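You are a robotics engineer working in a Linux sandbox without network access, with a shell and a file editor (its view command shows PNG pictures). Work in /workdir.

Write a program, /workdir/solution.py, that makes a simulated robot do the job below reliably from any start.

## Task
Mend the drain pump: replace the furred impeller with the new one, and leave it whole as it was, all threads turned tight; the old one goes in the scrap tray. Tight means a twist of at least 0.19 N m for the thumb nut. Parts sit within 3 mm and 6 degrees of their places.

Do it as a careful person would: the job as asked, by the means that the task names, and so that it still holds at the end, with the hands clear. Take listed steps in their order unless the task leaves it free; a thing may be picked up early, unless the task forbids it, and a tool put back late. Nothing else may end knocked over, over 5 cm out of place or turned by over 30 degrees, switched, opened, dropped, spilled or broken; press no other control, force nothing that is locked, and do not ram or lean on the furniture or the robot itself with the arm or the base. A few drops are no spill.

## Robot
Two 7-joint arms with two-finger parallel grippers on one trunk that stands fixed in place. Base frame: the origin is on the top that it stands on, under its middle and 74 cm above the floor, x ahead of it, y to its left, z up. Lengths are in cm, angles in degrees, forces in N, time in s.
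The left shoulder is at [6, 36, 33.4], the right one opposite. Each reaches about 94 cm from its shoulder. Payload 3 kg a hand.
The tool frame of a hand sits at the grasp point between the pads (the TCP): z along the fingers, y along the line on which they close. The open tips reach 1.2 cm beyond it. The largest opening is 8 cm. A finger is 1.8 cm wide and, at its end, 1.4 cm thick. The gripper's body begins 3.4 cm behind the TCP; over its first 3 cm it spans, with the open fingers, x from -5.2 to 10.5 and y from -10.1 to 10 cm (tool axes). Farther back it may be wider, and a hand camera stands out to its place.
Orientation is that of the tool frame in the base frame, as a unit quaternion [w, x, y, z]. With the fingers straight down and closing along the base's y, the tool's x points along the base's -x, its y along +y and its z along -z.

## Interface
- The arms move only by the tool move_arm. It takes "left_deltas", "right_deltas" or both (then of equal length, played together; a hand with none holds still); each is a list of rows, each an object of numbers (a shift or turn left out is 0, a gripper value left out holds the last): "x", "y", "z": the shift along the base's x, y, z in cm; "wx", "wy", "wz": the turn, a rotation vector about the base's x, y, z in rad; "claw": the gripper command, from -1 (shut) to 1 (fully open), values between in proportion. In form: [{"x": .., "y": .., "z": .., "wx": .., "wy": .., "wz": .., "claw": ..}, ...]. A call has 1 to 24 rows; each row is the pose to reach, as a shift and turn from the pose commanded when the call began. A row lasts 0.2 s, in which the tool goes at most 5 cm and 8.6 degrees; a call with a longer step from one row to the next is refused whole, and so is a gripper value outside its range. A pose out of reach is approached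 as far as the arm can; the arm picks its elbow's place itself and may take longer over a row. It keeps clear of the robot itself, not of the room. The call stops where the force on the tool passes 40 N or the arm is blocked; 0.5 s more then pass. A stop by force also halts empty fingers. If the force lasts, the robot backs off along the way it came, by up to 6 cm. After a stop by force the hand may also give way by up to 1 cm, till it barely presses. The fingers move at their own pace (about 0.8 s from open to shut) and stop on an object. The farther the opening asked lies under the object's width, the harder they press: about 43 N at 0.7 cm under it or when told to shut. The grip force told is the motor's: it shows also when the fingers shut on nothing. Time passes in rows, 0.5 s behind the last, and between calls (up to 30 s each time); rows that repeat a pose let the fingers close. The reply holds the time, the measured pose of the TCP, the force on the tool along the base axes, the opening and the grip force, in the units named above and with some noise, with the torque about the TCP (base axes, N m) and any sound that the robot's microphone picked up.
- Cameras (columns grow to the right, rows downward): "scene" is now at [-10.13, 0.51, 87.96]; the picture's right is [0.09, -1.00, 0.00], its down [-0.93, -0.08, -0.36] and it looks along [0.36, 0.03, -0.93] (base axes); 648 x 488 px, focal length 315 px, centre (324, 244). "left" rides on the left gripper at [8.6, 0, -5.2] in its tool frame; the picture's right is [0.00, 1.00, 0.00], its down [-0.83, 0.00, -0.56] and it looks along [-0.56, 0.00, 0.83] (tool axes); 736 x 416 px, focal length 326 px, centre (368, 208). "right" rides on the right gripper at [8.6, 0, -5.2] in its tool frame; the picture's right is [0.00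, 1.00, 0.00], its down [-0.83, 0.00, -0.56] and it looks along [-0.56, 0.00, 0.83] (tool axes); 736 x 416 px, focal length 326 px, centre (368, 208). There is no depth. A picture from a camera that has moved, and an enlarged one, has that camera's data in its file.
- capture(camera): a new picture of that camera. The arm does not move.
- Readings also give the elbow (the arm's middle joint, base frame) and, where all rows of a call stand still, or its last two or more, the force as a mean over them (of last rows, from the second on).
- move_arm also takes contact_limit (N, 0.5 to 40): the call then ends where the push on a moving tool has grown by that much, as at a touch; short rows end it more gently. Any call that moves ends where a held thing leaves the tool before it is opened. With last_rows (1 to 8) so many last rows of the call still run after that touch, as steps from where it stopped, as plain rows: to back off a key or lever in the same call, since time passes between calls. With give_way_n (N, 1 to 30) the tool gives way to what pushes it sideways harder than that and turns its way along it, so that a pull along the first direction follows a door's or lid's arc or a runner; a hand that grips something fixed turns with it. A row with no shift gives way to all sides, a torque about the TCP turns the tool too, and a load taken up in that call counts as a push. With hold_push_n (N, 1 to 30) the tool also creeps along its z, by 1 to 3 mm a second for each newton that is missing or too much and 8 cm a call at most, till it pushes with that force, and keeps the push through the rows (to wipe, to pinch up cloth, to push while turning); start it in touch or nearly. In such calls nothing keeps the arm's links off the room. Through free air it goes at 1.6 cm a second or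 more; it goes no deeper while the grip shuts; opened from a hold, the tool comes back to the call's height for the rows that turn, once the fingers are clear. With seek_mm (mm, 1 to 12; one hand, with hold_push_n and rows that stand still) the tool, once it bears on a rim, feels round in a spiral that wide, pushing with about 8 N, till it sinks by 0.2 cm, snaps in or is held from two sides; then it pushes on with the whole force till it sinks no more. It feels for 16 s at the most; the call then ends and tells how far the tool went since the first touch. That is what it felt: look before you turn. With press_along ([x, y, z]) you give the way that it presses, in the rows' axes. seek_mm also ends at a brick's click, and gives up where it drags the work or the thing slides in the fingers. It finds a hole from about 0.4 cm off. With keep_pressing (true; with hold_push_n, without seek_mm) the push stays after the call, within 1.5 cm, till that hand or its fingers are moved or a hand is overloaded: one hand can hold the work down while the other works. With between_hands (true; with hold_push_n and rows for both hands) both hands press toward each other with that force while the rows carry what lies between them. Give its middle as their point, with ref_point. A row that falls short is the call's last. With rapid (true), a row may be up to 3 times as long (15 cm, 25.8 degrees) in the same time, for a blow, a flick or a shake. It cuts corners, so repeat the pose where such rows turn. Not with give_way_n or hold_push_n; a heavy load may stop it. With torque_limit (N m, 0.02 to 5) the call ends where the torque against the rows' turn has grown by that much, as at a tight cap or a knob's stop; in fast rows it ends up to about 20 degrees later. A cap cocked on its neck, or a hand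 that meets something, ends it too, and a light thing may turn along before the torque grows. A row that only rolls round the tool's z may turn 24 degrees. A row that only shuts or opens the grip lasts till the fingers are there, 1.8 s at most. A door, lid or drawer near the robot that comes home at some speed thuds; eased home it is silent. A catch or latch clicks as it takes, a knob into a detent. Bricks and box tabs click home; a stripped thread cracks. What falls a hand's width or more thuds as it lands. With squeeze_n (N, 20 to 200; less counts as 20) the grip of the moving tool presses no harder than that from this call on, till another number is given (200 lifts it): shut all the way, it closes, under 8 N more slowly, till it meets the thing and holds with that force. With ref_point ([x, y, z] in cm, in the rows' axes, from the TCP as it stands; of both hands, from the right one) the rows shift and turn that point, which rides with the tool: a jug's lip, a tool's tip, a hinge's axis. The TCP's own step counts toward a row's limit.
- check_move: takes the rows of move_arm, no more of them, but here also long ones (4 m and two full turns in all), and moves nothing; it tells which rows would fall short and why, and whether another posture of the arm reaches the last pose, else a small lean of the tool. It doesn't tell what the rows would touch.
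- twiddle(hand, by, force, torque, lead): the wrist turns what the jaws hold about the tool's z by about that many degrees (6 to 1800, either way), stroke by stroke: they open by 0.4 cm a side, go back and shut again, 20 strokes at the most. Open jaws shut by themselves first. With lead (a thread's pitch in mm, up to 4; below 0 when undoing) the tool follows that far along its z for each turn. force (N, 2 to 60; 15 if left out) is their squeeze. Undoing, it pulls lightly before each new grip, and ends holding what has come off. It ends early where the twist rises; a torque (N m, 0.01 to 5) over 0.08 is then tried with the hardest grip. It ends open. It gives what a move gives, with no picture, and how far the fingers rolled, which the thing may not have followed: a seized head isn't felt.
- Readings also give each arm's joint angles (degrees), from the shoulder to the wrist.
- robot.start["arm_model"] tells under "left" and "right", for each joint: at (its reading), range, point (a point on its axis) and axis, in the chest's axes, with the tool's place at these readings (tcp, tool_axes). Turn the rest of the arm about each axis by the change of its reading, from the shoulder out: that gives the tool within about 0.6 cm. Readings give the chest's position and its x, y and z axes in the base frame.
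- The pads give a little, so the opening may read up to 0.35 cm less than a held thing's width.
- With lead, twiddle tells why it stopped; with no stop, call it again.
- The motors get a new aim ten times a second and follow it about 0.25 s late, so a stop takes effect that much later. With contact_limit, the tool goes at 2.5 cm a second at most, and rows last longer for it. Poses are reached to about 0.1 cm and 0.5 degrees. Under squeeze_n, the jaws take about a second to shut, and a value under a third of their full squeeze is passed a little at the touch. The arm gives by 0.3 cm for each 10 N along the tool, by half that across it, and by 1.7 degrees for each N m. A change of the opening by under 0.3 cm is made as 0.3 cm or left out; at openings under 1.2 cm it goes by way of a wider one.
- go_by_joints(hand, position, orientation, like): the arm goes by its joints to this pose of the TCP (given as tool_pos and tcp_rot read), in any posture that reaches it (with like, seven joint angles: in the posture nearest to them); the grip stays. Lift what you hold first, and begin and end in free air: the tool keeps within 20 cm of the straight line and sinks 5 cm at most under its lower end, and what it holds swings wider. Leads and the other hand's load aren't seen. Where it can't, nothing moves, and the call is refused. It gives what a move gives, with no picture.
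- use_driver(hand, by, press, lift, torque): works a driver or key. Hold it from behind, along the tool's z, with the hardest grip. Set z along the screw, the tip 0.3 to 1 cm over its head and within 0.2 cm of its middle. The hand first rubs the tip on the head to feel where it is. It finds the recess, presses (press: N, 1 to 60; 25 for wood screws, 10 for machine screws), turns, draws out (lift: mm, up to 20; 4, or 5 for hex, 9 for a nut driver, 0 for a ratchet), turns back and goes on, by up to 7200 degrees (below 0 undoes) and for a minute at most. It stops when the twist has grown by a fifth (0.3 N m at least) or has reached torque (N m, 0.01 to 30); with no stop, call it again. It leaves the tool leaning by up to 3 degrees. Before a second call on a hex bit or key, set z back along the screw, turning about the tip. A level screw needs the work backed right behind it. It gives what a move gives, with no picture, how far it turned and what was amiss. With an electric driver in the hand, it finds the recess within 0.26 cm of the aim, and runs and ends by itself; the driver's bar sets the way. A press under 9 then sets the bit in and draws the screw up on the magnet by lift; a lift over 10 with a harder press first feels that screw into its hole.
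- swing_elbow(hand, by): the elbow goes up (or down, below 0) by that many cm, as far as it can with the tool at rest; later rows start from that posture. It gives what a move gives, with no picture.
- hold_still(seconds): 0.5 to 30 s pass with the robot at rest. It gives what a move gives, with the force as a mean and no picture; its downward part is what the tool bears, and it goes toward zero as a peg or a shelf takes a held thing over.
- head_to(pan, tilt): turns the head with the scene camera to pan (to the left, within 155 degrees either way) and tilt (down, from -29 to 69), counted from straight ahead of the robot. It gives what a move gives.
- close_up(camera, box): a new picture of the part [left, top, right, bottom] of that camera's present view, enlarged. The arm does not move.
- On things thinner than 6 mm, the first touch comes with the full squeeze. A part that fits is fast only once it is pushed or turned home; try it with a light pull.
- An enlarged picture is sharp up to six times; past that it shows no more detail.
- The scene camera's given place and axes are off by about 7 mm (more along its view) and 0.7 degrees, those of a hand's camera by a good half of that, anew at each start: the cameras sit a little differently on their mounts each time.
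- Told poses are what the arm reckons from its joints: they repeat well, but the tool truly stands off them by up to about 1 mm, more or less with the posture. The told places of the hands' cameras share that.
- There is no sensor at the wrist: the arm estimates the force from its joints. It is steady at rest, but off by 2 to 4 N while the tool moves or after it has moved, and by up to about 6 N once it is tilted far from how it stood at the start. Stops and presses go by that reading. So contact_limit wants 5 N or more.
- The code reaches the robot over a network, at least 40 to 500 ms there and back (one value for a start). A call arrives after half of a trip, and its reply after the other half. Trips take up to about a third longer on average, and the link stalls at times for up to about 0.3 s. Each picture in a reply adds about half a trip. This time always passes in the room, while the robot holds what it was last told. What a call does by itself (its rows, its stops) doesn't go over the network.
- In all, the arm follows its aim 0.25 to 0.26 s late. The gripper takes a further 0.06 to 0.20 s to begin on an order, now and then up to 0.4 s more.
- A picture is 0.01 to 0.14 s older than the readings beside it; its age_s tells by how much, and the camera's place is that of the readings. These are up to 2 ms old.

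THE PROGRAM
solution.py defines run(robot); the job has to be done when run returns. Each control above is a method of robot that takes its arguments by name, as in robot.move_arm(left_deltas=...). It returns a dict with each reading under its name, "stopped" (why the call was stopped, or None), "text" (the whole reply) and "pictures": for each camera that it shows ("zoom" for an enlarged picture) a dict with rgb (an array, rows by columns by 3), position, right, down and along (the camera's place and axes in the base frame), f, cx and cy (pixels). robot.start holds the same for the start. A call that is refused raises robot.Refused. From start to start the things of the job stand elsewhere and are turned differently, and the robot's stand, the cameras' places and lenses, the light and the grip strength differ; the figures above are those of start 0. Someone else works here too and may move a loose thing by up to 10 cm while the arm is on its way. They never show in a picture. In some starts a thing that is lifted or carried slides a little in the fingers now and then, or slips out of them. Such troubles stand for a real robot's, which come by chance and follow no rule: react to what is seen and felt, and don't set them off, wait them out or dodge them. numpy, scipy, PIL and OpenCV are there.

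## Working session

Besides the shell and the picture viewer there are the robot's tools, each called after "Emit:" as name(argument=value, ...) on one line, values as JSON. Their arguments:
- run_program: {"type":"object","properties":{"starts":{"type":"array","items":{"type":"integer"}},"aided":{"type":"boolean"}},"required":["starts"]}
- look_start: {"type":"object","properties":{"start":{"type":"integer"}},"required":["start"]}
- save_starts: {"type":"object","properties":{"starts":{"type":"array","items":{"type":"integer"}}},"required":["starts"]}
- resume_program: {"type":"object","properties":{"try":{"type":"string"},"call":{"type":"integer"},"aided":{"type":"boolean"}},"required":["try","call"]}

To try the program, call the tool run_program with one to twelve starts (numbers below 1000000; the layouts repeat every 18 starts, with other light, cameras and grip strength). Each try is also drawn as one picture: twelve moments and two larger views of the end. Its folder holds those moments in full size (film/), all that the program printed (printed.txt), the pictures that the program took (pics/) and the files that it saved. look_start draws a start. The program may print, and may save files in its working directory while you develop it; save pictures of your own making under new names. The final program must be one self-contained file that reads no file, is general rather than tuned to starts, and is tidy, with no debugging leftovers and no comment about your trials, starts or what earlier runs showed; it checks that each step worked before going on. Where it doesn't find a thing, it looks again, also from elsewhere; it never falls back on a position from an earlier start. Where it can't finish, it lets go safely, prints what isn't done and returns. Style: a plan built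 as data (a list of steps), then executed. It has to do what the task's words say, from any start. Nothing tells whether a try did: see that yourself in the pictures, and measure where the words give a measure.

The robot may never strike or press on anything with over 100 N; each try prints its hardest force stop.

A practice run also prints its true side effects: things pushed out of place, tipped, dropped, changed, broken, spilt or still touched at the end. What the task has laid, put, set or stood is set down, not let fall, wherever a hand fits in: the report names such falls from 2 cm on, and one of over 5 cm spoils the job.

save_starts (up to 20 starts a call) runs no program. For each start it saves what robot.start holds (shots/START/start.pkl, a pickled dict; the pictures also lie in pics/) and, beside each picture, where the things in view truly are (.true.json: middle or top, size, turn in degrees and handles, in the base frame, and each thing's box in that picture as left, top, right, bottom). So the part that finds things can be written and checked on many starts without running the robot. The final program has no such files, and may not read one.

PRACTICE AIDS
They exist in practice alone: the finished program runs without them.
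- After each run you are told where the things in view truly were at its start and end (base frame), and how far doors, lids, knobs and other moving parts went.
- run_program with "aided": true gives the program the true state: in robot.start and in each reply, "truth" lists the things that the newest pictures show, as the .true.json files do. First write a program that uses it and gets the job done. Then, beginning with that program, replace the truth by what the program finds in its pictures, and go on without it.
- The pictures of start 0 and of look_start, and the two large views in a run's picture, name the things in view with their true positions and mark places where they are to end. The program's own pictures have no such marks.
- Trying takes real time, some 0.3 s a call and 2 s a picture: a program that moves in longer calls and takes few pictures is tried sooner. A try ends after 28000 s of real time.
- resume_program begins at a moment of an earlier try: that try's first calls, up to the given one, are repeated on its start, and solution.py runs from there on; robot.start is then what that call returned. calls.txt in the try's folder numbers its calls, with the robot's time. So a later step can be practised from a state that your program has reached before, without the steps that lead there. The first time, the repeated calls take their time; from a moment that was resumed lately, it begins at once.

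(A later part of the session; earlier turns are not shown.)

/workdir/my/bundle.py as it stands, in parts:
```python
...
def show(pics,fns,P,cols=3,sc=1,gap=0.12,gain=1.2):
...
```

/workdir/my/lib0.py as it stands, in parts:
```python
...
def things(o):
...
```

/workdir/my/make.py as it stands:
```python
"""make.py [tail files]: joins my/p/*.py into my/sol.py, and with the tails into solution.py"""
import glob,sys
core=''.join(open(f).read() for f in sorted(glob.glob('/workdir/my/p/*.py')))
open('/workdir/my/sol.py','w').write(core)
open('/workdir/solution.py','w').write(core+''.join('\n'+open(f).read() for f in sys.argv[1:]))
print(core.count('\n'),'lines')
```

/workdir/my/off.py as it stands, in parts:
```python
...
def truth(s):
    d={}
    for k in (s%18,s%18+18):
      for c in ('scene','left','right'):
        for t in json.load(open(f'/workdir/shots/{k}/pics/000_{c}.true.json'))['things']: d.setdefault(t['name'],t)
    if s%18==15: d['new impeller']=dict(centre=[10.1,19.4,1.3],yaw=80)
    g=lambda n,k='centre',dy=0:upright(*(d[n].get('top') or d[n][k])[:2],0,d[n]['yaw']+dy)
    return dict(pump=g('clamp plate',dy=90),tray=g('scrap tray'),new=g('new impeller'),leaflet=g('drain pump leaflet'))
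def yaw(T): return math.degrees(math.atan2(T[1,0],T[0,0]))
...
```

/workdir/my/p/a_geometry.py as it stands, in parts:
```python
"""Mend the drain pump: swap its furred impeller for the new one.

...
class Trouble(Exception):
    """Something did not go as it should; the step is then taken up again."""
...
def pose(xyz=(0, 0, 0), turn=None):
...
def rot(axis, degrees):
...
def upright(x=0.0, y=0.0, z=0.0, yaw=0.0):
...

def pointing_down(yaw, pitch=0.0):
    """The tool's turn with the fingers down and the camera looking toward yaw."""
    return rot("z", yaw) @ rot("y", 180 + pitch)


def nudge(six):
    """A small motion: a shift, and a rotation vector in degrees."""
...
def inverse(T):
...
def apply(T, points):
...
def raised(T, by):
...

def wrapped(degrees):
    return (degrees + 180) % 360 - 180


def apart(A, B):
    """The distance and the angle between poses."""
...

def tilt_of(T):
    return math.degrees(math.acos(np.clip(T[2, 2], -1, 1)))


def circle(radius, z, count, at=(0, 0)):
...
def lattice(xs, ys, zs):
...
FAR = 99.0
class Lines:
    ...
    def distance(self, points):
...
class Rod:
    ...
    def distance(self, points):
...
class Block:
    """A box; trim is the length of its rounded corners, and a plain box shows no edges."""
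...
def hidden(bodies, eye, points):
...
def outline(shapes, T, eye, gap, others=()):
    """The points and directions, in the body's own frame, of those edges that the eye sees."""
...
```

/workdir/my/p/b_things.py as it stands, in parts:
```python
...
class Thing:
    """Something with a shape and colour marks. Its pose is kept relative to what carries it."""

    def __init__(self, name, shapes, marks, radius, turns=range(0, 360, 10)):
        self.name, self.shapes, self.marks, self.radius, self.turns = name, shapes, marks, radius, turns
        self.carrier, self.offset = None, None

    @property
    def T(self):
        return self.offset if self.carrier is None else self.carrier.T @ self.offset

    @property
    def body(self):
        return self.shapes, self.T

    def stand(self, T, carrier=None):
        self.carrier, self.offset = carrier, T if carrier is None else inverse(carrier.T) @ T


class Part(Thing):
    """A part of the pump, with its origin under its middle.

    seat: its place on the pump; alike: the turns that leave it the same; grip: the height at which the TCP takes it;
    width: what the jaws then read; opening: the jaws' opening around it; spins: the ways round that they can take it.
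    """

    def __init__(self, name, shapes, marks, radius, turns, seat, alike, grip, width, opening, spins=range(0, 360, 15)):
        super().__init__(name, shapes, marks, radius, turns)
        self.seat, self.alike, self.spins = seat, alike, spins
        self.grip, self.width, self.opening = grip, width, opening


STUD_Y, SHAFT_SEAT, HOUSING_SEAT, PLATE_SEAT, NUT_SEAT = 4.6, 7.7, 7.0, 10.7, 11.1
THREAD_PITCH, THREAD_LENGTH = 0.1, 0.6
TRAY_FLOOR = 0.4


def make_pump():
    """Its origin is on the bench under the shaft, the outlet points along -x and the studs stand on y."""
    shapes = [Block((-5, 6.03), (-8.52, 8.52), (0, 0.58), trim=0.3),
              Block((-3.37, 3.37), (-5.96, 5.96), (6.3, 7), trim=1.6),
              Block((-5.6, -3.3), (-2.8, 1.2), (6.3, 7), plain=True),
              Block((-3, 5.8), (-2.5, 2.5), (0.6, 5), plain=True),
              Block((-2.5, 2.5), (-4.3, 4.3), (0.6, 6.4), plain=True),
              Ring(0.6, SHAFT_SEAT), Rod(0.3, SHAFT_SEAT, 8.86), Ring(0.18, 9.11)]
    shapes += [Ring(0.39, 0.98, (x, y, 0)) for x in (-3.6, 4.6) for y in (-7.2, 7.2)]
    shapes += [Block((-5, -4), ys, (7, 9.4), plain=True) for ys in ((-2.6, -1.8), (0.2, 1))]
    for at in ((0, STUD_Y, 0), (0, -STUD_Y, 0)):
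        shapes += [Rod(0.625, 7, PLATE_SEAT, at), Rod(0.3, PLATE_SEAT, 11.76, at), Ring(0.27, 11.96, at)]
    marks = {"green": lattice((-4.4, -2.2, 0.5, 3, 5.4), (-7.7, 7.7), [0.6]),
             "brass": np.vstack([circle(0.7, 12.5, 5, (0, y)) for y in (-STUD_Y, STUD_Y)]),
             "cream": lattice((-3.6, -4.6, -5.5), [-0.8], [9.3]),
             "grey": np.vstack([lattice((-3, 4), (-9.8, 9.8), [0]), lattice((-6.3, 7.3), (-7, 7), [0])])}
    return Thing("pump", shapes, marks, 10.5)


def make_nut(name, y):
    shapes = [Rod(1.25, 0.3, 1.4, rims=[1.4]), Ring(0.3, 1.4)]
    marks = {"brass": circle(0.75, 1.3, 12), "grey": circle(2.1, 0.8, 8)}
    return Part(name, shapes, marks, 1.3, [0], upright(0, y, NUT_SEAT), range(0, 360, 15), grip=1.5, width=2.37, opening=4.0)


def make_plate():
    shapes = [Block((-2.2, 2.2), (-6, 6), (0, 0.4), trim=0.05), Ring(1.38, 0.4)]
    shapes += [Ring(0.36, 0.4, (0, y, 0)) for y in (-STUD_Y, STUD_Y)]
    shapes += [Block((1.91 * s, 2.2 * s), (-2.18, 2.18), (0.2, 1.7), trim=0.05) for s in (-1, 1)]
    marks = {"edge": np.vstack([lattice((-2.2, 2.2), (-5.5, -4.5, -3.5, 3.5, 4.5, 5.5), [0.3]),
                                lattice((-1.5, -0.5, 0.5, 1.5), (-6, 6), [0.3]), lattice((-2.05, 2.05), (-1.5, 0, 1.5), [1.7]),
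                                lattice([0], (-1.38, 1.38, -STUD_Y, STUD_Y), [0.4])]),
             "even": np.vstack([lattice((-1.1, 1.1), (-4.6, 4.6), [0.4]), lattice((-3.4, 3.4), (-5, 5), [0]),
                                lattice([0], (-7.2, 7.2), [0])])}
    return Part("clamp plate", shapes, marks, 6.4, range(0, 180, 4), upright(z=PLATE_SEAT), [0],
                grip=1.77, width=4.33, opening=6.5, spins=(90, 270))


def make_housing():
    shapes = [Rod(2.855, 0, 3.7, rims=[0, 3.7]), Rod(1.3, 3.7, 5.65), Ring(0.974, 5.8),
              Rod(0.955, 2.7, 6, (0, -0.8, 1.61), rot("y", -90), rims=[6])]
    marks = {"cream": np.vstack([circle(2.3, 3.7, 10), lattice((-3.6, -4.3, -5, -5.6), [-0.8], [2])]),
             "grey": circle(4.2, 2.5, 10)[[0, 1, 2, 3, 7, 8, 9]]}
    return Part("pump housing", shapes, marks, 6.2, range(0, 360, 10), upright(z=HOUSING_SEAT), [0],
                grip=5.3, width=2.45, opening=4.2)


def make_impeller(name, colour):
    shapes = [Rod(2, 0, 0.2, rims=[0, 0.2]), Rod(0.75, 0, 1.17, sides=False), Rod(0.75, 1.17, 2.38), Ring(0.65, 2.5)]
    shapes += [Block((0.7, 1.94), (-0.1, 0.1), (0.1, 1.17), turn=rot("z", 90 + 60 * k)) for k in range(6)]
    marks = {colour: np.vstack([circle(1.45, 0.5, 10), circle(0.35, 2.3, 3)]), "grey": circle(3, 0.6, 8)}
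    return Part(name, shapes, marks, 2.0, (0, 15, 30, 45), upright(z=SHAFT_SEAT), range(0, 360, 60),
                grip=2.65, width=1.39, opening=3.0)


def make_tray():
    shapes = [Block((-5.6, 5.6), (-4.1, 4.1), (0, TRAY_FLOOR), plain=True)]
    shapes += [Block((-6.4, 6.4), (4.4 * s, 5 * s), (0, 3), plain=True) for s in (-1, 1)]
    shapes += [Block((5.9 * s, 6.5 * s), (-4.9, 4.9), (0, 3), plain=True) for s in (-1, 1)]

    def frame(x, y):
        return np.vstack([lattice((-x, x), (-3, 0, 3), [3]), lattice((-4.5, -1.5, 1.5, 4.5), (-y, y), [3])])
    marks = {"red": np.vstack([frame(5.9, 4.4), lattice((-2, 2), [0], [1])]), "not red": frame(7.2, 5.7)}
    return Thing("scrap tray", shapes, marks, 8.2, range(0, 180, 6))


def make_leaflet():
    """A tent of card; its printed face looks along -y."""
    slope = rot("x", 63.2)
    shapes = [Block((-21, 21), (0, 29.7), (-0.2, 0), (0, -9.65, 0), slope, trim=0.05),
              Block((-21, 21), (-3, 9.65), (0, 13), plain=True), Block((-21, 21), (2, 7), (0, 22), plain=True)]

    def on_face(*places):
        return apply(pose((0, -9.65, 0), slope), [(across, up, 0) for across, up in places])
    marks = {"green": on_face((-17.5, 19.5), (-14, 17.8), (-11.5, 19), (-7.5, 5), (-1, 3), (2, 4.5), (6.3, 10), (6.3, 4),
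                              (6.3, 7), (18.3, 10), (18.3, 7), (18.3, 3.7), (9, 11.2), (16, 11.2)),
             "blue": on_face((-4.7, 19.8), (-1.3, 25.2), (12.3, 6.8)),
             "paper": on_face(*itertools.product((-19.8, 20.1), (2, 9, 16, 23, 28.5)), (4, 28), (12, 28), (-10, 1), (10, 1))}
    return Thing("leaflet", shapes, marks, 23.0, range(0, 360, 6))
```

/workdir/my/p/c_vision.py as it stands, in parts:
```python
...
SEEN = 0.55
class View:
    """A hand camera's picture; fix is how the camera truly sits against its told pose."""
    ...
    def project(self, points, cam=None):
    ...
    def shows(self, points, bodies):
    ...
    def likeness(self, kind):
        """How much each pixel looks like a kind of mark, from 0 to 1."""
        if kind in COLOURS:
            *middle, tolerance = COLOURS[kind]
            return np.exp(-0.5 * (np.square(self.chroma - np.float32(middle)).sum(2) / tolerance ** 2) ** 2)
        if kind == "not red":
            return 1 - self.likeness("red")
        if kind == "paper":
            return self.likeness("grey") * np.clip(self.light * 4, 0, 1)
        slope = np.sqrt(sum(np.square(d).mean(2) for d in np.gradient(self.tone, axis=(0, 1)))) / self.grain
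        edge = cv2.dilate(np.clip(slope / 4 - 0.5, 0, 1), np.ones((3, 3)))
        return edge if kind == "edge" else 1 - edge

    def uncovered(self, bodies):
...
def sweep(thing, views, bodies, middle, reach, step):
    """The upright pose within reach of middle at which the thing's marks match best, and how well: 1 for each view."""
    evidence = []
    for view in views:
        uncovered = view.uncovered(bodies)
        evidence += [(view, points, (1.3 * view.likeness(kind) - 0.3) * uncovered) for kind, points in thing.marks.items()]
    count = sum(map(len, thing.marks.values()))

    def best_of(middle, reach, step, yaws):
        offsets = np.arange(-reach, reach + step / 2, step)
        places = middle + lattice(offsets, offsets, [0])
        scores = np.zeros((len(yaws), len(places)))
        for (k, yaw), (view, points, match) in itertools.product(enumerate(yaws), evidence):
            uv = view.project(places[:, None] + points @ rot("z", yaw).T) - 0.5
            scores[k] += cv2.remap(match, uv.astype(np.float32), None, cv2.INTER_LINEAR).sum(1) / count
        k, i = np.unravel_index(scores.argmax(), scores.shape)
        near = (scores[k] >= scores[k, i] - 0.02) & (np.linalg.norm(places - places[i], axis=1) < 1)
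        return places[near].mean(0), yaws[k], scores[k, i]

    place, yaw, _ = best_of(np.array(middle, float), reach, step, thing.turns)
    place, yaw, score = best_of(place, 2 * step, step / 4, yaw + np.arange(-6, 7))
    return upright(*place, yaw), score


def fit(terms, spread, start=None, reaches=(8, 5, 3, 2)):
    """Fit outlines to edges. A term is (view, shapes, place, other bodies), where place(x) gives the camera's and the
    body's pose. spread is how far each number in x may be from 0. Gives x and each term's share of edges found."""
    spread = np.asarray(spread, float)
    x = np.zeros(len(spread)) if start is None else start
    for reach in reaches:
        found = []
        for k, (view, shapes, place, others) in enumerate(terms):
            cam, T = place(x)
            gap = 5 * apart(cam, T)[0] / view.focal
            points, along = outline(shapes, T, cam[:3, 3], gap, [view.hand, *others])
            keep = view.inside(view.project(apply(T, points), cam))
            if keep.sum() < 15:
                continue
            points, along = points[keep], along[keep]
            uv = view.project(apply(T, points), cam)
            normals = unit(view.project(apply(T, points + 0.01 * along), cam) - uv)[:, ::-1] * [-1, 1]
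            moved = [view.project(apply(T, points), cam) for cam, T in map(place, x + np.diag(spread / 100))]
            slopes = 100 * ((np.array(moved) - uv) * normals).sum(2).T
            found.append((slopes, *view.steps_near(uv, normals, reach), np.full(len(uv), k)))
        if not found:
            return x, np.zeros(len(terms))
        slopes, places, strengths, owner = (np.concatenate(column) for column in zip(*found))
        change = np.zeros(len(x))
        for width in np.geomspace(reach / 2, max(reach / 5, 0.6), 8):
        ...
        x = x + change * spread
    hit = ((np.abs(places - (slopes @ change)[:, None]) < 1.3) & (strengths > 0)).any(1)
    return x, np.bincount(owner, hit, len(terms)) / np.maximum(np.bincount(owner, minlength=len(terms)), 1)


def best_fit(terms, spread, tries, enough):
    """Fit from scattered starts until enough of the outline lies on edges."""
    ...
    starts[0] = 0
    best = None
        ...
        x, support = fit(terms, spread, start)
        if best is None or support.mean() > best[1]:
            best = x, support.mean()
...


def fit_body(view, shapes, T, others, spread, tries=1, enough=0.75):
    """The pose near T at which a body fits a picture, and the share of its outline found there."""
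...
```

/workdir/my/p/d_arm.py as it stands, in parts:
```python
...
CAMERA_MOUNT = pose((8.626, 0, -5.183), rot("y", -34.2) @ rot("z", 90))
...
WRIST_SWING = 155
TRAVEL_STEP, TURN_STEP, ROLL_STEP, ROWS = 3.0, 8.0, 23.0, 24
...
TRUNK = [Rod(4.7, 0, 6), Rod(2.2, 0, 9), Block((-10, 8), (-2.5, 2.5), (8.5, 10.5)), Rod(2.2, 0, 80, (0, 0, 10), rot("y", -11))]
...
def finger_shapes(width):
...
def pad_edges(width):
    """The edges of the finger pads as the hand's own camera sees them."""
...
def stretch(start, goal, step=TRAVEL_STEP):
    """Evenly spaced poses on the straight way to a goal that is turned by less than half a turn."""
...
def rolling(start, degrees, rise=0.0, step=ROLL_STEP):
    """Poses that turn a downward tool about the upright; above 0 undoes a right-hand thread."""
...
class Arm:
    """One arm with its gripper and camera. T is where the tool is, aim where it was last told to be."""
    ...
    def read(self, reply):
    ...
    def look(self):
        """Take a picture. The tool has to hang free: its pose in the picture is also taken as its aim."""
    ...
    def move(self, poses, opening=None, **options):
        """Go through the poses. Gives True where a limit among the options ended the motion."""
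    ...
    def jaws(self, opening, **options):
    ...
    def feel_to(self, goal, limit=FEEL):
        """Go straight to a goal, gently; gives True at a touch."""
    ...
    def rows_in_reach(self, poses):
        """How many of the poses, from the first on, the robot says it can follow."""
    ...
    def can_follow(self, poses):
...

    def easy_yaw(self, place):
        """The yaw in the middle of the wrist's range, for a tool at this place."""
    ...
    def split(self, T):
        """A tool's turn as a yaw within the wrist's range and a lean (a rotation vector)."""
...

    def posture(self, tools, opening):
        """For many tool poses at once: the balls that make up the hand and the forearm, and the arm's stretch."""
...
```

View /workdir/my/v.png

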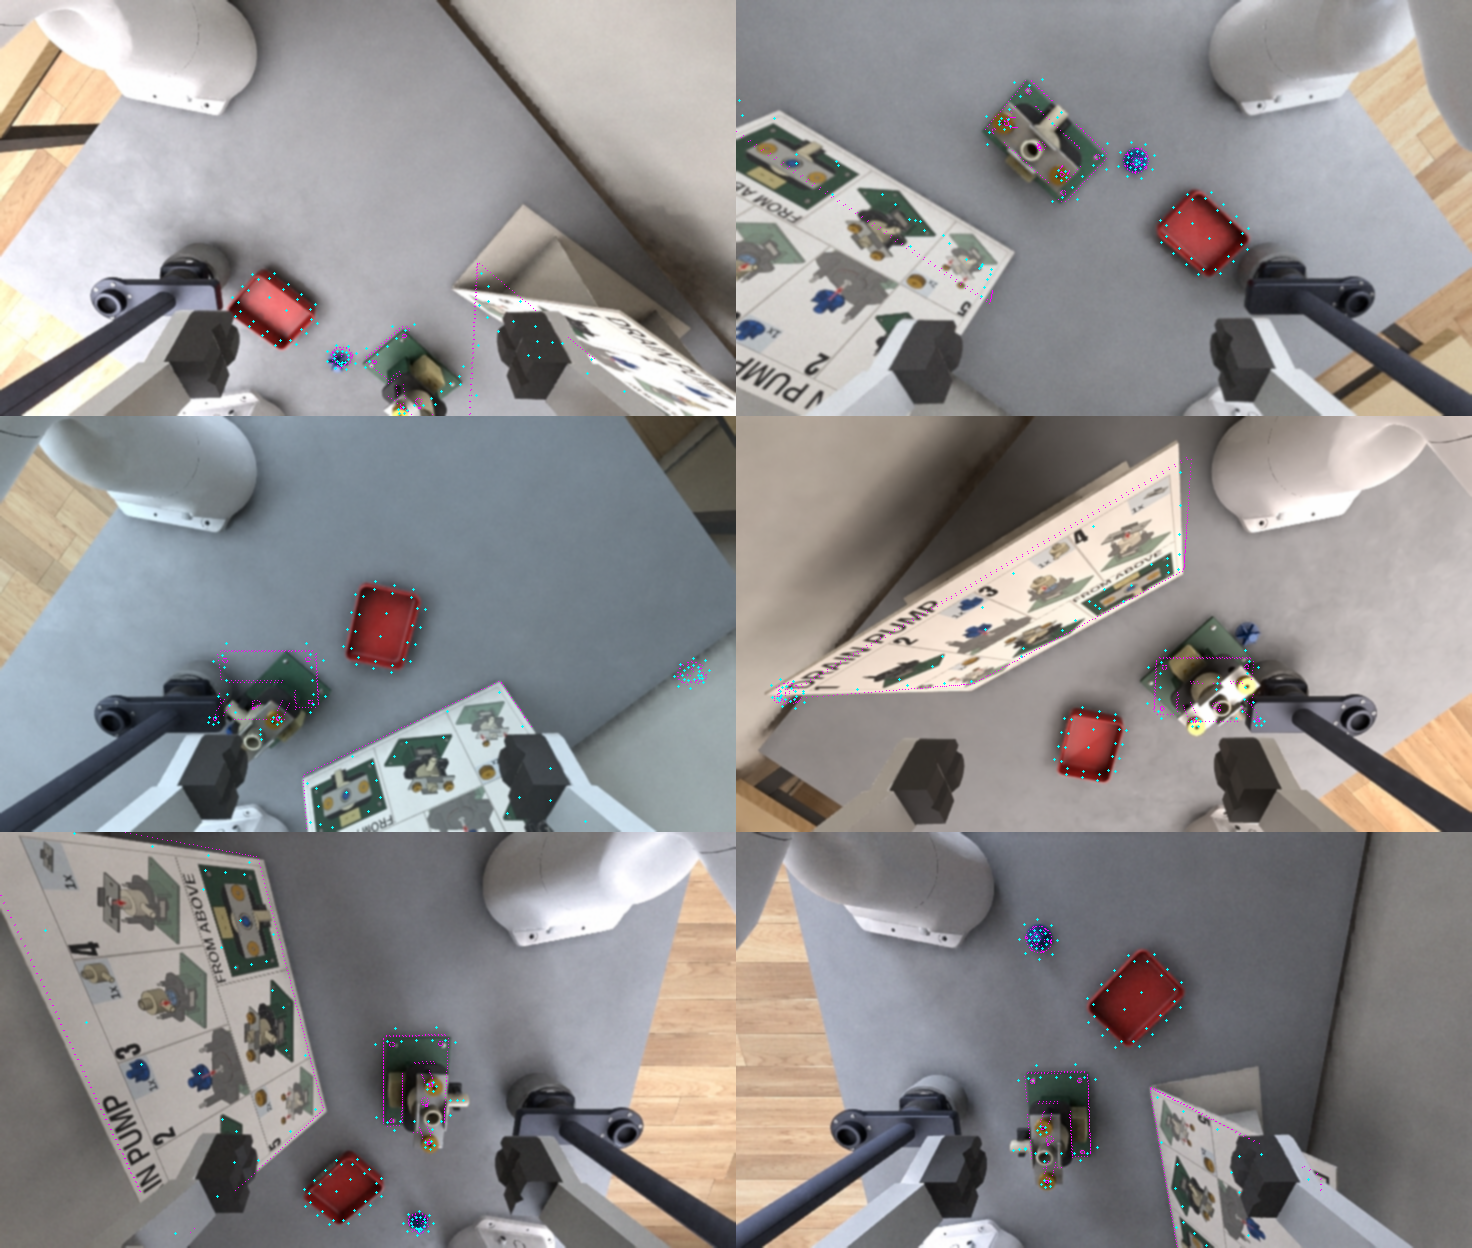

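```bash
cd /workdir && python3 - <<'E'
import re
def sub(f,a,b,n=1):
    s=open(f).read(); assert s.count(a)>=1,(f,a); open(f,'w').write(s.replace(a,b))
G,T,V,A='my/p/a_geometry.py','my/p/b_things.py','my/p/c_vision.py','my/p/d_arm.py'
sub(G,'''def pointing_down(yaw, pitch=0.0):
    """The tool's turn with the fingers down and the camera looking toward yaw."""
    return rot("z", yaw) @ rot("y", 180 + pitch)
''','''def pointing_down(yaw, pitch=0.0, roll=0.0):
    """The tool's turn with the fingers down and the camera looking toward yaw; pitch lifts the camera."""
    return rot("ZXY", (yaw, roll, 180 + pitch))
''')
sub(G,'''def wrapped(degrees):
    return (degrees + 180) % 360 - 180
''','''def wrapped(degrees, period=360):
    return (degrees + period / 2) % period - period / 2


def yaw_of(T):
    return math.degrees(math.atan2(T[1, 0], T[0, 0]))
''')
sub(G,'''def tilt_of(T):
    return math.degrees(math.acos(np.clip(T[2, 2], -1, 1)))
''','''def lean_of(T):
    """How far a pose's z axis is off the plumb line."""
    return np.degrees(np.arccos(np.abs(T[..., 2, 2]).clip(0, 1)))
''')
# arm: euler split
s=open(A).read()
i=s.index('    def easy_yaw'); j=s.index('    def posture')
s=s[:i]+'''    def easy_yaw(self, places):
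        """The yaw in the middle of the wrist's range, for a tool at each place."""
        out = places - self.shoulder
        return np.degrees(np.arctan2(out[..., 1], out[..., 0])) - 45 * self.sign

    def angles(self, tools):
        """Yaw, pitch and roll of tool poses, with the yaw counted within the wrist's range."""
        yaw, roll, pitch = Rotation.from_matrix(tools[..., :3, :3] @ rot("y", 180)).as_euler("ZXY", degrees=True).T
        easy = self.easy_yaw(tools[..., :3, 3])
        return easy + wrapped(yaw - easy), pitch, roll

    def crossing(self, start, goal, swing=False):
        """Poses from start to goal that keep the wrist in its range: straight, or swinging round the shoulder."""
        def numbers(T):
            x, y, z = T[:3, 3] - self.shoulder
            return np.array([*((math.hypot(x, y), math.atan2(y, x)) if swing else (x, y)), z, *self.angles(T)])

        def tool(a, b, z, *angles):
            x, y = (a * math.cos(b), a * math.sin(b)) if swing else (a, b)
            return pose(self.shoulder + (x, y, z), pointing_down(*angles))

        fine = np.array([tool(*row) for row in np.linspace(numbers(start), numbers(goal), 25)])
        lengths, angles = apart(fine[1:], fine[:-1])
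        count = max(1, math.ceil(24 * max(lengths.max() / TRAVEL_STEP, angles.max() / TURN_STEP)))
        return [tool(*row) for row in np.linspace(numbers(start), numbers(goal), count + 1)[1:]]

'''+s[j:]
open(A,'w').write(s)
# vision
s=open(V).read()
s=s.replace('''        if kind == "not red":
            return 1 - self.likeness("red")
''','').replace('''        edge = cv2.dilate(np.clip(slope / 4 - 0.5, 0, 1), np.ones((3, 3)))
        return edge if kind == "edge" else 1 - edge
''','''        return cv2.dilate(np.clip(slope / 4 - 0.5, 0, 1), np.ones((3, 3)))
''').replace('"""How much each pixel looks like a kind of mark, from 0 to 1."""','"""How much each pixel looks like a colour, like paper or like an edge, from 0 to 1."""')
s=s.replace('''        evidence += [(view, points, (1.3 * view.likeness(kind) - 0.3) * uncovered) for kind, points in thing.marks.items()]
    count = sum(map(len, thing.marks.values()))
''','''        for kind, points in thing.marks.items():
            likeness = view.likeness(kind.removeprefix("not "))
            evidence.append((view, points, (-likeness if kind.startswith("not ") else 1.25 * likeness - 0.25) * uncovered))
    count = sum(len(points) for kind, points in thing.marks.items() if not kind.startswith("not "))
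''')
s=s.replace('''    place, yaw, _ = best_of(np.array(middle, float), reach, step, thing.turns)
    place, yaw, score = best_of(place, 2 * step, step / 4, yaw + np.arange(-6, 7))
''','''    turn = math.degrees(step / thing.radius)
    place, yaw, _ = best_of(np.array(middle, float), reach, step, np.arange(0, thing.symmetry, max(turn, 4)))
    place, yaw, score = best_of(place, 2 * step, step / 4, yaw + np.arange(-6, 7))
''')
s=s.replace("Gives x and each term's share of edges found.","Gives x and the share of the outlines found.")
s=s.replace("for k, (view, shapes, place, others) in enumerate(terms):","for view, shapes, place, others in terms:")
s=s.replace("reach), np.full(len(uv), k)))","reach)))").replace("return x, np.zeros(len(terms))","return x, 0.0").replace("slopes, places, strengths, owner = ","slopes, places, strengths = ")
s=s.replace('''    hit = ((np.abs(places - (slopes @ change)[:, None]) < 1.3) & (strengths > 0)).any(1)
    return x, np.bincount(owner, hit, len(terms)) / np.maximum(np.bincount(owner, minlength=len(terms)), 1)
''','''    return x, ((np.abs(places - (slopes @ change)[:, None]) < 1.3) & (strengths > 0)).any(1).mean()
''').replace("support.mean()","support")
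open(V,'w').write(s)
# things
s=open(T).read()
s=s.replace('''    """Something with a shape and colour marks. Its pose is kept relative to what carries it."""

    def __init__(self, name, shapes, marks, radius, turns=range(0, 360, 10)):
        self.name, self.shapes, self.marks, self.radius, self.turns = name, shapes, marks, radius, turns
''','''    """Something with a shape and marks (points that do or don't show a colour); it looks the same again when turned
    by its symmetry. Its pose is kept relative to what carries it: the pump, the tray, an arm, or None for the bench."""

    def __init__(self, name, shapes, marks, radius, symmetry=360):
        self.name, self.shapes, self.marks, self.radius, self.symmetry = name, shapes, marks, radius, symmetry
''')
i=s.index('class Part'); j=s.index('STUD_Y, SHAFT_SEAT')
s=s[:i]+'''class Part(Thing):
    """A part of the pump, with its origin under its middle.

    seats: its poses on the pump that are all alike; grip: the height at which the TCP takes it; width: what the jaws
    then read; opening: the jaws' opening around it; spins: the ways round that they can take it.
    """

    def __init__(self, name, shapes, marks, radius, symmetry, seats, grip, width, opening, spins=range(0, 360, 15)):
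        super().__init__(name, shapes, marks, radius, symmetry)
        self.seats, self.grip, self.width, self.opening = np.array(seats), grip, width, opening
        self.grasps = np.array([pose((0, 0, grip + self.tip_drop(pitch)), pointing_down(spin, pitch))
                                for pitch in (0, 15, -15, 30, -30, 45, -45) for spin in spins])
        self.hull = outline(shapes, np.eye(4), (0, 0, -FAR), 1.0)[0]

    @staticmethod
    def tip_drop(pitch):
        """How much lower the fingers' corners reach when the hand is pitched."""
        return 1.2 * math.cos(math.radians(pitch)) + 0.9 * math.sin(math.radians(abs(pitch))) - 1.2


'''+s[j:]
s=s.replace('''             "grey": np.vstack([lattice((-3, 4), (-9.8, 9.8), [0]), lattice((-6.3, 7.3), (-7, 7), [0])])}''','''             "not green": np.vstack([lattice((-3, 4), (-9.5, 9.5), [0.3]), lattice((-6, 7), (-7, 7), [0.3])])}''')
s=s.replace('''"grey": circle(2.1, 0.8, 8)}
    return Part(name, shapes, marks, 1.3, [0], upright(0, y, NUT_SEAT), range(0, 360, 15), grip=1.5, width=2.37, opening=4.0)''','''"not brass": circle(1.9, 0.8, 8)}
    seats = [upright(0, y, NUT_SEAT, yaw) for yaw in range(0, 360, 15)]
    return Part(name, shapes, marks, 1.3, 1, seats, grip=1.5, width=2.37, opening=3.6)''')
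s=s.replace('"even": np','"not edge": np').replace('''                                lattice([0], (-7.2, 7.2), [0])])}''','''                                    lattice([0], (-7.2, 7.2), [0])])}''').replace("6.4, range(0, 180, 4), upright(z=PLATE_SEAT), [0],","6.4, 180, [upright(z=PLATE_SEAT)],")
s=s.replace('"grey": circle(4.2, 2.5, 10)','"not cream": circle(4.2, 2.5, 10)').replace('''6.2, range(0, 360, 10), upright(z=HOUSING_SEAT), [0],
                grip''','''6.2, 360, [upright(z=HOUSING_SEAT)], grip''')
s=s.replace('''"grey": circle(3, 0.6, 8)}
    return Part(name, shapes, marks, 2.0, (0, 15, 30, 45), upright(z=SHAFT_SEAT), range(0, 360, 60),
                grip=2.65''','''"not " + colour: circle(2.7, 0.6, 8)}
    seats = [upright(z=SHAFT_SEAT, yaw=yaw) for yaw in range(0, 360, 60)]
    return Part(name, shapes, marks, 2.0, 60, seats, grip=2.65''')
s=s.replace("8.2, range(0, 180, 6))","8.2, 180)").replace("23.0, range(0, 360, 6))","23.0)")
open(T,'w').write(s)
E
cat > my/p/e_bench.py <<'E'
# ---------------------------------------------------------------- the bench: what stands where, and where an arm can go

HOVER, CEILING = 6.0, 46.0
BACK_OF_BENCH = [Block((45, 150), (-200, 200), (0, 150))]
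ON_BENCH, ON_PUMP = (0.2, 0.2, 0.01, 0.1, 0.1, 6), (0.12, 0.12, 0.02, 0.2, 0.2, 3)


class Bench:
    def __init__(self, robot):
        self.arms = [Arm(robot, side) for side in ("left", "right")]
        self.pump, self.tray, self.leaflet = make_pump(), make_tray(), make_leaflet()
        self.parts = [make_nut("left nut", STUD_Y), make_nut("right nut", -STUD_Y), make_plate(), make_housing(),
                      make_impeller("furred impeller", "tan"), make_impeller("new impeller", "blue")]
        self.things = {thing.name: thing for thing in (self.pump, self.tray, self.leaflet, *self.parts)}
        self.worker, self.overviews = None, []

    def bodies(self, *skip):
        """The bodies of all that has been found, without these things and what they carry."""
        return [(TRUNK, np.eye(4))] + [thing.body for thing in self.things.values()
                                       if thing.offset is not None and thing not in skip and thing.carrier not in skip]

    def carried_by(self, carrier):
        return [part for part in self.parts if part.carrier is carrier]

    # ---- going places

    def effort(self, arm, tools, opening, skip=(), margin=0.2):
        """How awkward each tool pose is for an arm: infinite where it is out of reach or too near to something."""
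        balls, radii, span = arm.posture(tools, opening)
        swing = np.abs(arm.angles(tools)[0] - arm.easy_yaw(tools[:, :3, 3]))
        cost = (32 - span).clip(0) ** 2 / 10 + (span - 62).clip(0) ** 2 / 8 + (swing / 100) ** 2
        cost[(span < 20) | (span > 70.5) | (swing > WRIST_SWING) | ((balls[..., 2] - radii)[:, 2:].min(1) < 0.4)] = np.inf
        for refused in arm.refused:
            length, angle = apart(tools, refused)
            cost += np.where((length < 1.5) & (angle < 10), np.inf, 10 * np.exp(-length / 4 - angle / 25))
        open_ = np.isfinite(cost)
        trunk, *things = self.bodies(*skip)
        own = (distance([trunk], balls[open_]) - radii).min(1, initial=FAR)
        room = (distance(things + [(BACK_OF_BENCH, self.pump.T)], balls[open_]) - radii).min(1, initial=FAR)
        cost[open_] += np.where(np.minimum(own, room) < margin, np.inf, (8 - own).clip(0) ** 2 / 6 + (3.5 - room).clip(0) ** 2)
        return cost

    def effort_to_work(self, arm, tools, part, carrier):
        """The effort of coming down on each tool pose to take or leave a part there; on the pump, only upright."""
        cost = lean_of(tools) / 5
        if carrier is self.pump:
            cost[lean_of(tools) > 4] = np.inf
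        skip = (part, self.pump) if carrier is self.pump else (part,)
        for rise, weight in ((0, 1), (HOVER / 2, 0.1), (HOVER, 0.1)):
            open_ = np.isfinite(cost)
            if open_.any():
                cost[open_] += weight * self.effort(arm, raised(tools[open_], rise), part.opening, skip)
        return cost

    def way(self, arm, goal, opening):
        """The lowest clear way from where the tool is to a pose in free air, or None."""
        start, load = arm.aim, self.carried_by(arm)
        for floor in np.arange(min(start[2, 3], goal[2, 3]), CEILING + 3, 3):
            first, last = (raised(T, max(0, min(floor, CEILING) - T[2, 3])) for T in (start, goal))
            for swing in (False, True):
                across = arm.crossing(first, last, swing)
                tools = np.array(across)
                if not np.isfinite(self.effort(arm, tools, opening, load, margin=1.2)).all():
                    continue
                if any(distance(self.bodies(part), np.array([apply(T @ part.offset, part.hull) for T in across])).min() < 1.8
                       for part in load):
                    continue
                poses = stretch(start, first) + across + stretch(last, goal)
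                if arm.can_follow(poses):
                    return poses
        return None

    def travel(self, arm, goal, opening=None):
        """Go to a pose in free air; an empty hand opens as asked on the way."""
        poses = self.way(arm, goal, opening or arm.width)
        if poses is None:
            arm.refused.append(goal)
            raise Trouble(f"the {arm.side} arm has no clear way")
        arm.move(poses, opening)

    def easiest(self, arm, tools, cost, rise=0.0):
        """The index of the cheapest tool pose that the robot agrees to come down on from rise above, or None."""
        cost = cost.copy()
        for _ in range(40):
            best = cost.argmin()
            if not np.isfinite(cost[best]):
                return None
            over = raised(tools[best], rise)
            high = max(arm.aim[2, 3], over[2, 3], 25)
            first, last = (raised(T, high - T[2, 3]) for T in (arm.aim, over))
            if arm.can_follow(arm.crossing(first, last, swing=True) + stretch(last, tools[best], 2)):
                return best
            arm.refused.append(tools[best])
            length, angle = apart(tools, tools[best])
            cost += np.where((length < 1.5) & (angle < 10), np.inf, 10 * np.exp(-length / 4 - angle / 25))
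        return None

    def overview_pose(self, arm, turn):
        return pose((30, 20 * arm.sign, CEILING), pointing_down(-turn * arm.sign, 18))

    def park(self, arm):
        """Swing an arm out to its own side, or else back to where it overlooked the bench."""
        aside = arm.shoulder * (1, 1, 0) + (0, 40 * arm.sign, 40)
        for goal in (pose(aside, pointing_down(arm.easy_yaw(aside))), self.overview_pose(arm, 90)):
            poses = self.way(arm, goal, arm.width)
            if poses:
                arm.move(poses)
                return
        raise Trouble(f"the {arm.side} arm can't get out of the way")

    def put_to_work(self, arm):
        if arm is not self.worker:
            self.park(next(other for other in self.arms if other is not arm))
            self.worker = arm
        if not arm.calibrated:
            self.calibrate(arm)

    # ---- looking

    def view_of(self, arm, point, away, wish):
        """A picture with this point in its middle, taken from so far away and as near to the wished yaw as is easy."""
        turns = [(yaw, pitch) for yaw in range(0, 360, 15) for pitch in (0, 15, 30)]
        tools = np.array([pose(point, pointing_down(*turn)) @ pose(-apply(CAMERA_MOUNT, (0, 0, away))) for turn in turns])
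        yaws, pitches = np.array(turns).T
        cost = self.effort(arm, tools, 8, margin=2) + np.abs(wrapped(yaws - wish)) / 6 + pitches / 10
        cost += 20 * np.array([hidden(self.bodies()[:1], (T @ CAMERA_MOUNT)[:3, 3], np.array([point]))[0] for T in tools])
        best = self.easiest(arm, tools, np.where(tools[:, 2, 3] > CEILING, np.inf, cost))
        if best is None:
            return None
        self.travel(arm, tools[best], 8)
        return arm.look()

    def survey(self):
        """Find the leaflet, the pump, the tray and the new impeller from above; look from more sides while one is missing."""
        wanted = {self.leaflet: 1.5, self.pump: 1.0, self.tray: 1.5, self.things["new impeller"]: 0.7}
        arms = sorted(self.arms, key=lambda arm: arm.sign * arm.T[1, 3])
        for arm in arms:
            inward = pose((30, 20 * arm.sign, max(arm.T[2, 3], 35)), arm.T[:3, :3])
            arm.move(stretch(arm.aim, inward), 8)
        for turns in ((45, 135, 90), (180, -45, 0)):
            for arm, turn in itertools.product(arms, turns):
                arm.move(arm.crossing(arm.aim, self.overview_pose(arm, turn)))
                self.overviews.append(arm.look())
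            for thing in wanted:
                thing.offset = None
            for thing, step in wanted.items():
                T, score = sweep(thing, self.overviews, self.bodies(), (40, 0, 0), 54, step)
                if score > 0.8:
                    thing.stand(T)
            if all(thing.offset is not None for thing in wanted):
                break
        for thing in wanted:
            if thing.offset is None and thing is not self.leaflet:
                raise Trouble(f"the {thing.name} is nowhere to be seen")
        if self.pump.T[:2, 0] @ self.pump.T[:2, 3] < 0:
            self.pump.stand(self.pump.T @ upright(yaw=180))
        for part in self.parts[:-1]:
            part.stand(self.pump.T @ part.seats[0], self.pump)

    def calibrate(self, arm):
        """Learn how the arm's camera sits on the hand, and where the pump is, from its finger pads and three views."""
        pump, easy = self.pump, arm.easy_yaw(self.pump.T[:3, 3])
        middle = apply(pump.T, (0, 0, 8))
        views = [self.view_of(arm, middle, away, easy + turn) for away, turn in ((30, 0), (21, -75), (21, 75))]
        views = [view for view in views if view]
        if len(views) < 2:
            raise Trouble(f"the {arm.side} hand can't look at the pump")

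        def pad_terms(fix):
            return [(view, pad_edges(arm.width), lambda x, view=view: (view.told @ fix @ nudge(x[:6]), view.tool), [])
                    for view in views]

        def pump_terms(fix, T):
            pieces = [(pump.shapes, np.eye(4))] + [(part.shapes, part.offset) for part in self.carried_by(pump)]
            return [(view, shapes, lambda x, view=view, offset=offset: (view.told @ fix @ nudge(x[:6]), T @ upright(*x[6:]) @ offset),
                     [(other, T @ place) for other, place in pieces if other is not shapes] + self.bodies(pump))
                    for view in views for shapes, offset in pieces]

        x, _ = best_fit(pad_terms(np.eye(4)), (0.3, 0.3, 0.5, 0.01, 0.01, 0.01), 40, 0.9)
        fix = nudge(x)
        for view in views:
            view.cam = view.told @ fix
        rough, _ = sweep(pump, views, self.bodies(pump), pump.T[:3, 3] * (1, 1, 0), 3, 0.5)
        spread = (0.1, 0.1, 0.15, 0.5, 0.5, 0.5, 0.3, 0.3, 0.08, 1.5)
        fits = [(*best_fit(pad_terms(fix) + pump_terms(fix, T), spread, 4, 0.7), T) for T in (rough, rough @ upright(yaw=180))]
        x, support, T = max(fits, key=lambda found: found[1])
        if support < SEEN:
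            raise Trouble(f"the {arm.side} camera's pictures don't match the pump")
        arm.fix, arm.calibrated = fix @ nudge(x[:6]), True
        pump.stand(T @ upright(*x[6:]))

    def refresh_pump(self, view):
        T, support = fit_body(view, self.pump.shapes, self.pump.T, self.bodies(self.pump) + [
            part.body for part in self.parts if part.carrier is self.pump], (0.08, 0.08, 0.005, 0.01, 0.01, 0.1))
        if support > SEEN:
            self.pump.stand(T)

    def see_on_pump(self, view, part):
        """Whether the picture shows the part on the pump, about where it is believed to be; notes its exact pose."""
        self.refresh_pump(view)
        T, support = fit_body(view, part.shapes, part.T, self.bodies(part), ON_PUMP, tries=6)
        if support > SEEN:
            part.stand(T, self.pump)
        return support > SEEN

    def see_loose(self, view, thing, reach=14):
        """Whether the picture shows a loose thing within reach of where it was last; notes its pose."""
        last, others = thing.T, self.bodies(thing)
        cover = self.bodies(thing, thing.carrier) if thing.carrier else others
        T, score = sweep(thing, [view], cover, last[:3, 3], reach, 0.3 if isinstance(thing, Part) else 0.8)
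        if score < 0.35:
            return False
        if isinstance(thing, Part):
            starts = [T @ upright(yaw=yaw) for yaw in ((0, 15, 30, 45) if thing.symmetry == 60 else [0])]
            T, support = max((fit_body(view, thing.shapes, start, others, ON_BENCH, tries=5) for start in starts),
                             key=lambda found: found[1])
            if support < SEEN:
                return False
        thing.stand(upright(*T[:3, 3], yaw_of(last) + wrapped(yaw_of(T) - yaw_of(last), thing.symmetry)), thing.carrier)
        return True

    def search(self, thing):
        """Look for a loose thing from several sides, first at its last place and then around it."""
        arm, last = self.worker, thing.T[:3, 3] * (1, 1, 0)
        looks = [(last, 30, 0), (last, 40, 110), (last, 40, -110)] + [(place, 40, 0) for place in circle(22, 0, 6, last)]
        for place, away, turn in looks:
            view = self.view_of(arm, place, away, arm.easy_yaw(place) + turn)
            if view and self.see_loose(view, thing, reach=40):
                return
        raise Trouble(f"the {thing.name} can't be found")

    def is_bare(self, views, places, radius):
        """For each place, whether the pictures show nothing but the bench's grey within this radius."""
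        points = (places[:, None] + np.vstack([circle(radius, 0, 16), circle(radius / 2, 0, 8), [(0, 0, 0)]])).reshape(-1, 3)
        grey, seen = np.zeros(len(points)), np.zeros(len(points))
        for view in views:
            shown = view.shows(points, self.bodies())
            u, v = view.project(points[shown]).astype(int).T
            grey[shown] += view.likeness("grey")[v, u] > 0.2
            seen += shown
        grey, seen = grey.reshape(len(places), -1), seen.reshape(len(places), -1)
        return (2 * grey >= seen).all(1) & ((seen > 0).mean(1) > 0.5)

    def free_spots(self, part):
        """Poses on the bare bench around the pump at which the part could stand well apart from everything else."""
        offsets = np.arange(-36, 37, 3)
        places = self.pump.T[:3, 3] * (1, 1, 0) + lattice(offsets, offsets, [0])
        room = np.min([distance(self.bodies(part), places + (0, 0, z)) for z in (1, 7)], axis=0)
        places = places[room > part.radius + 4]
        places = places[self.is_bare(self.overviews, places, part.radius + 4)]
        return np.array([upright(*place, yaw) for place in places for yaw in range(0, 360, 30)]).reshape(-1, 4, 4)


E
cat > my/p/f_job.py <<'E'
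# ---------------------------------------------------------------- handling the parts

SHUT, FULL_SQUEEZE, NUT_SQUEEZE, NUT_LOOSE = 0.0, 200, 40, 3.0
TIGHT, PRESS_HOME = 0.24, 30


class Job(Bench):
    """The steps of the job. Each can be taken up again at whatever point it was broken off."""

    def holder(self, part):
        return part.carrier if isinstance(part.carrier, Arm) else None

    def check_jaws(self, arm, part):
        if abs(arm.width - part.width) > 0.3:
            raise Trouble(f"the jaws don't hold the {part.name}")

    def check_hold(self, view, arm, part):
        """Make sure that the part is still in the hand, and note how it sits there."""
        self.check_jaws(arm, part)
        term = (view, part.shapes, lambda x: (view.cam, view.tool @ nudge(x) @ part.offset), [])
        _, unmoved = fit([term], (0.02, 0.02, 0.02, 0.1, 0.2, 0.2), reaches=(3, 2))
        x, support = best_fit([term], (0.25, 0.03, 0.25, 0.5, 6, 1), 25, 0.8)
        if support < SEEN:
            raise Trouble(f"the {part.name} doesn't sit in the jaws as it should")
        if support > unmoved + 0.08:
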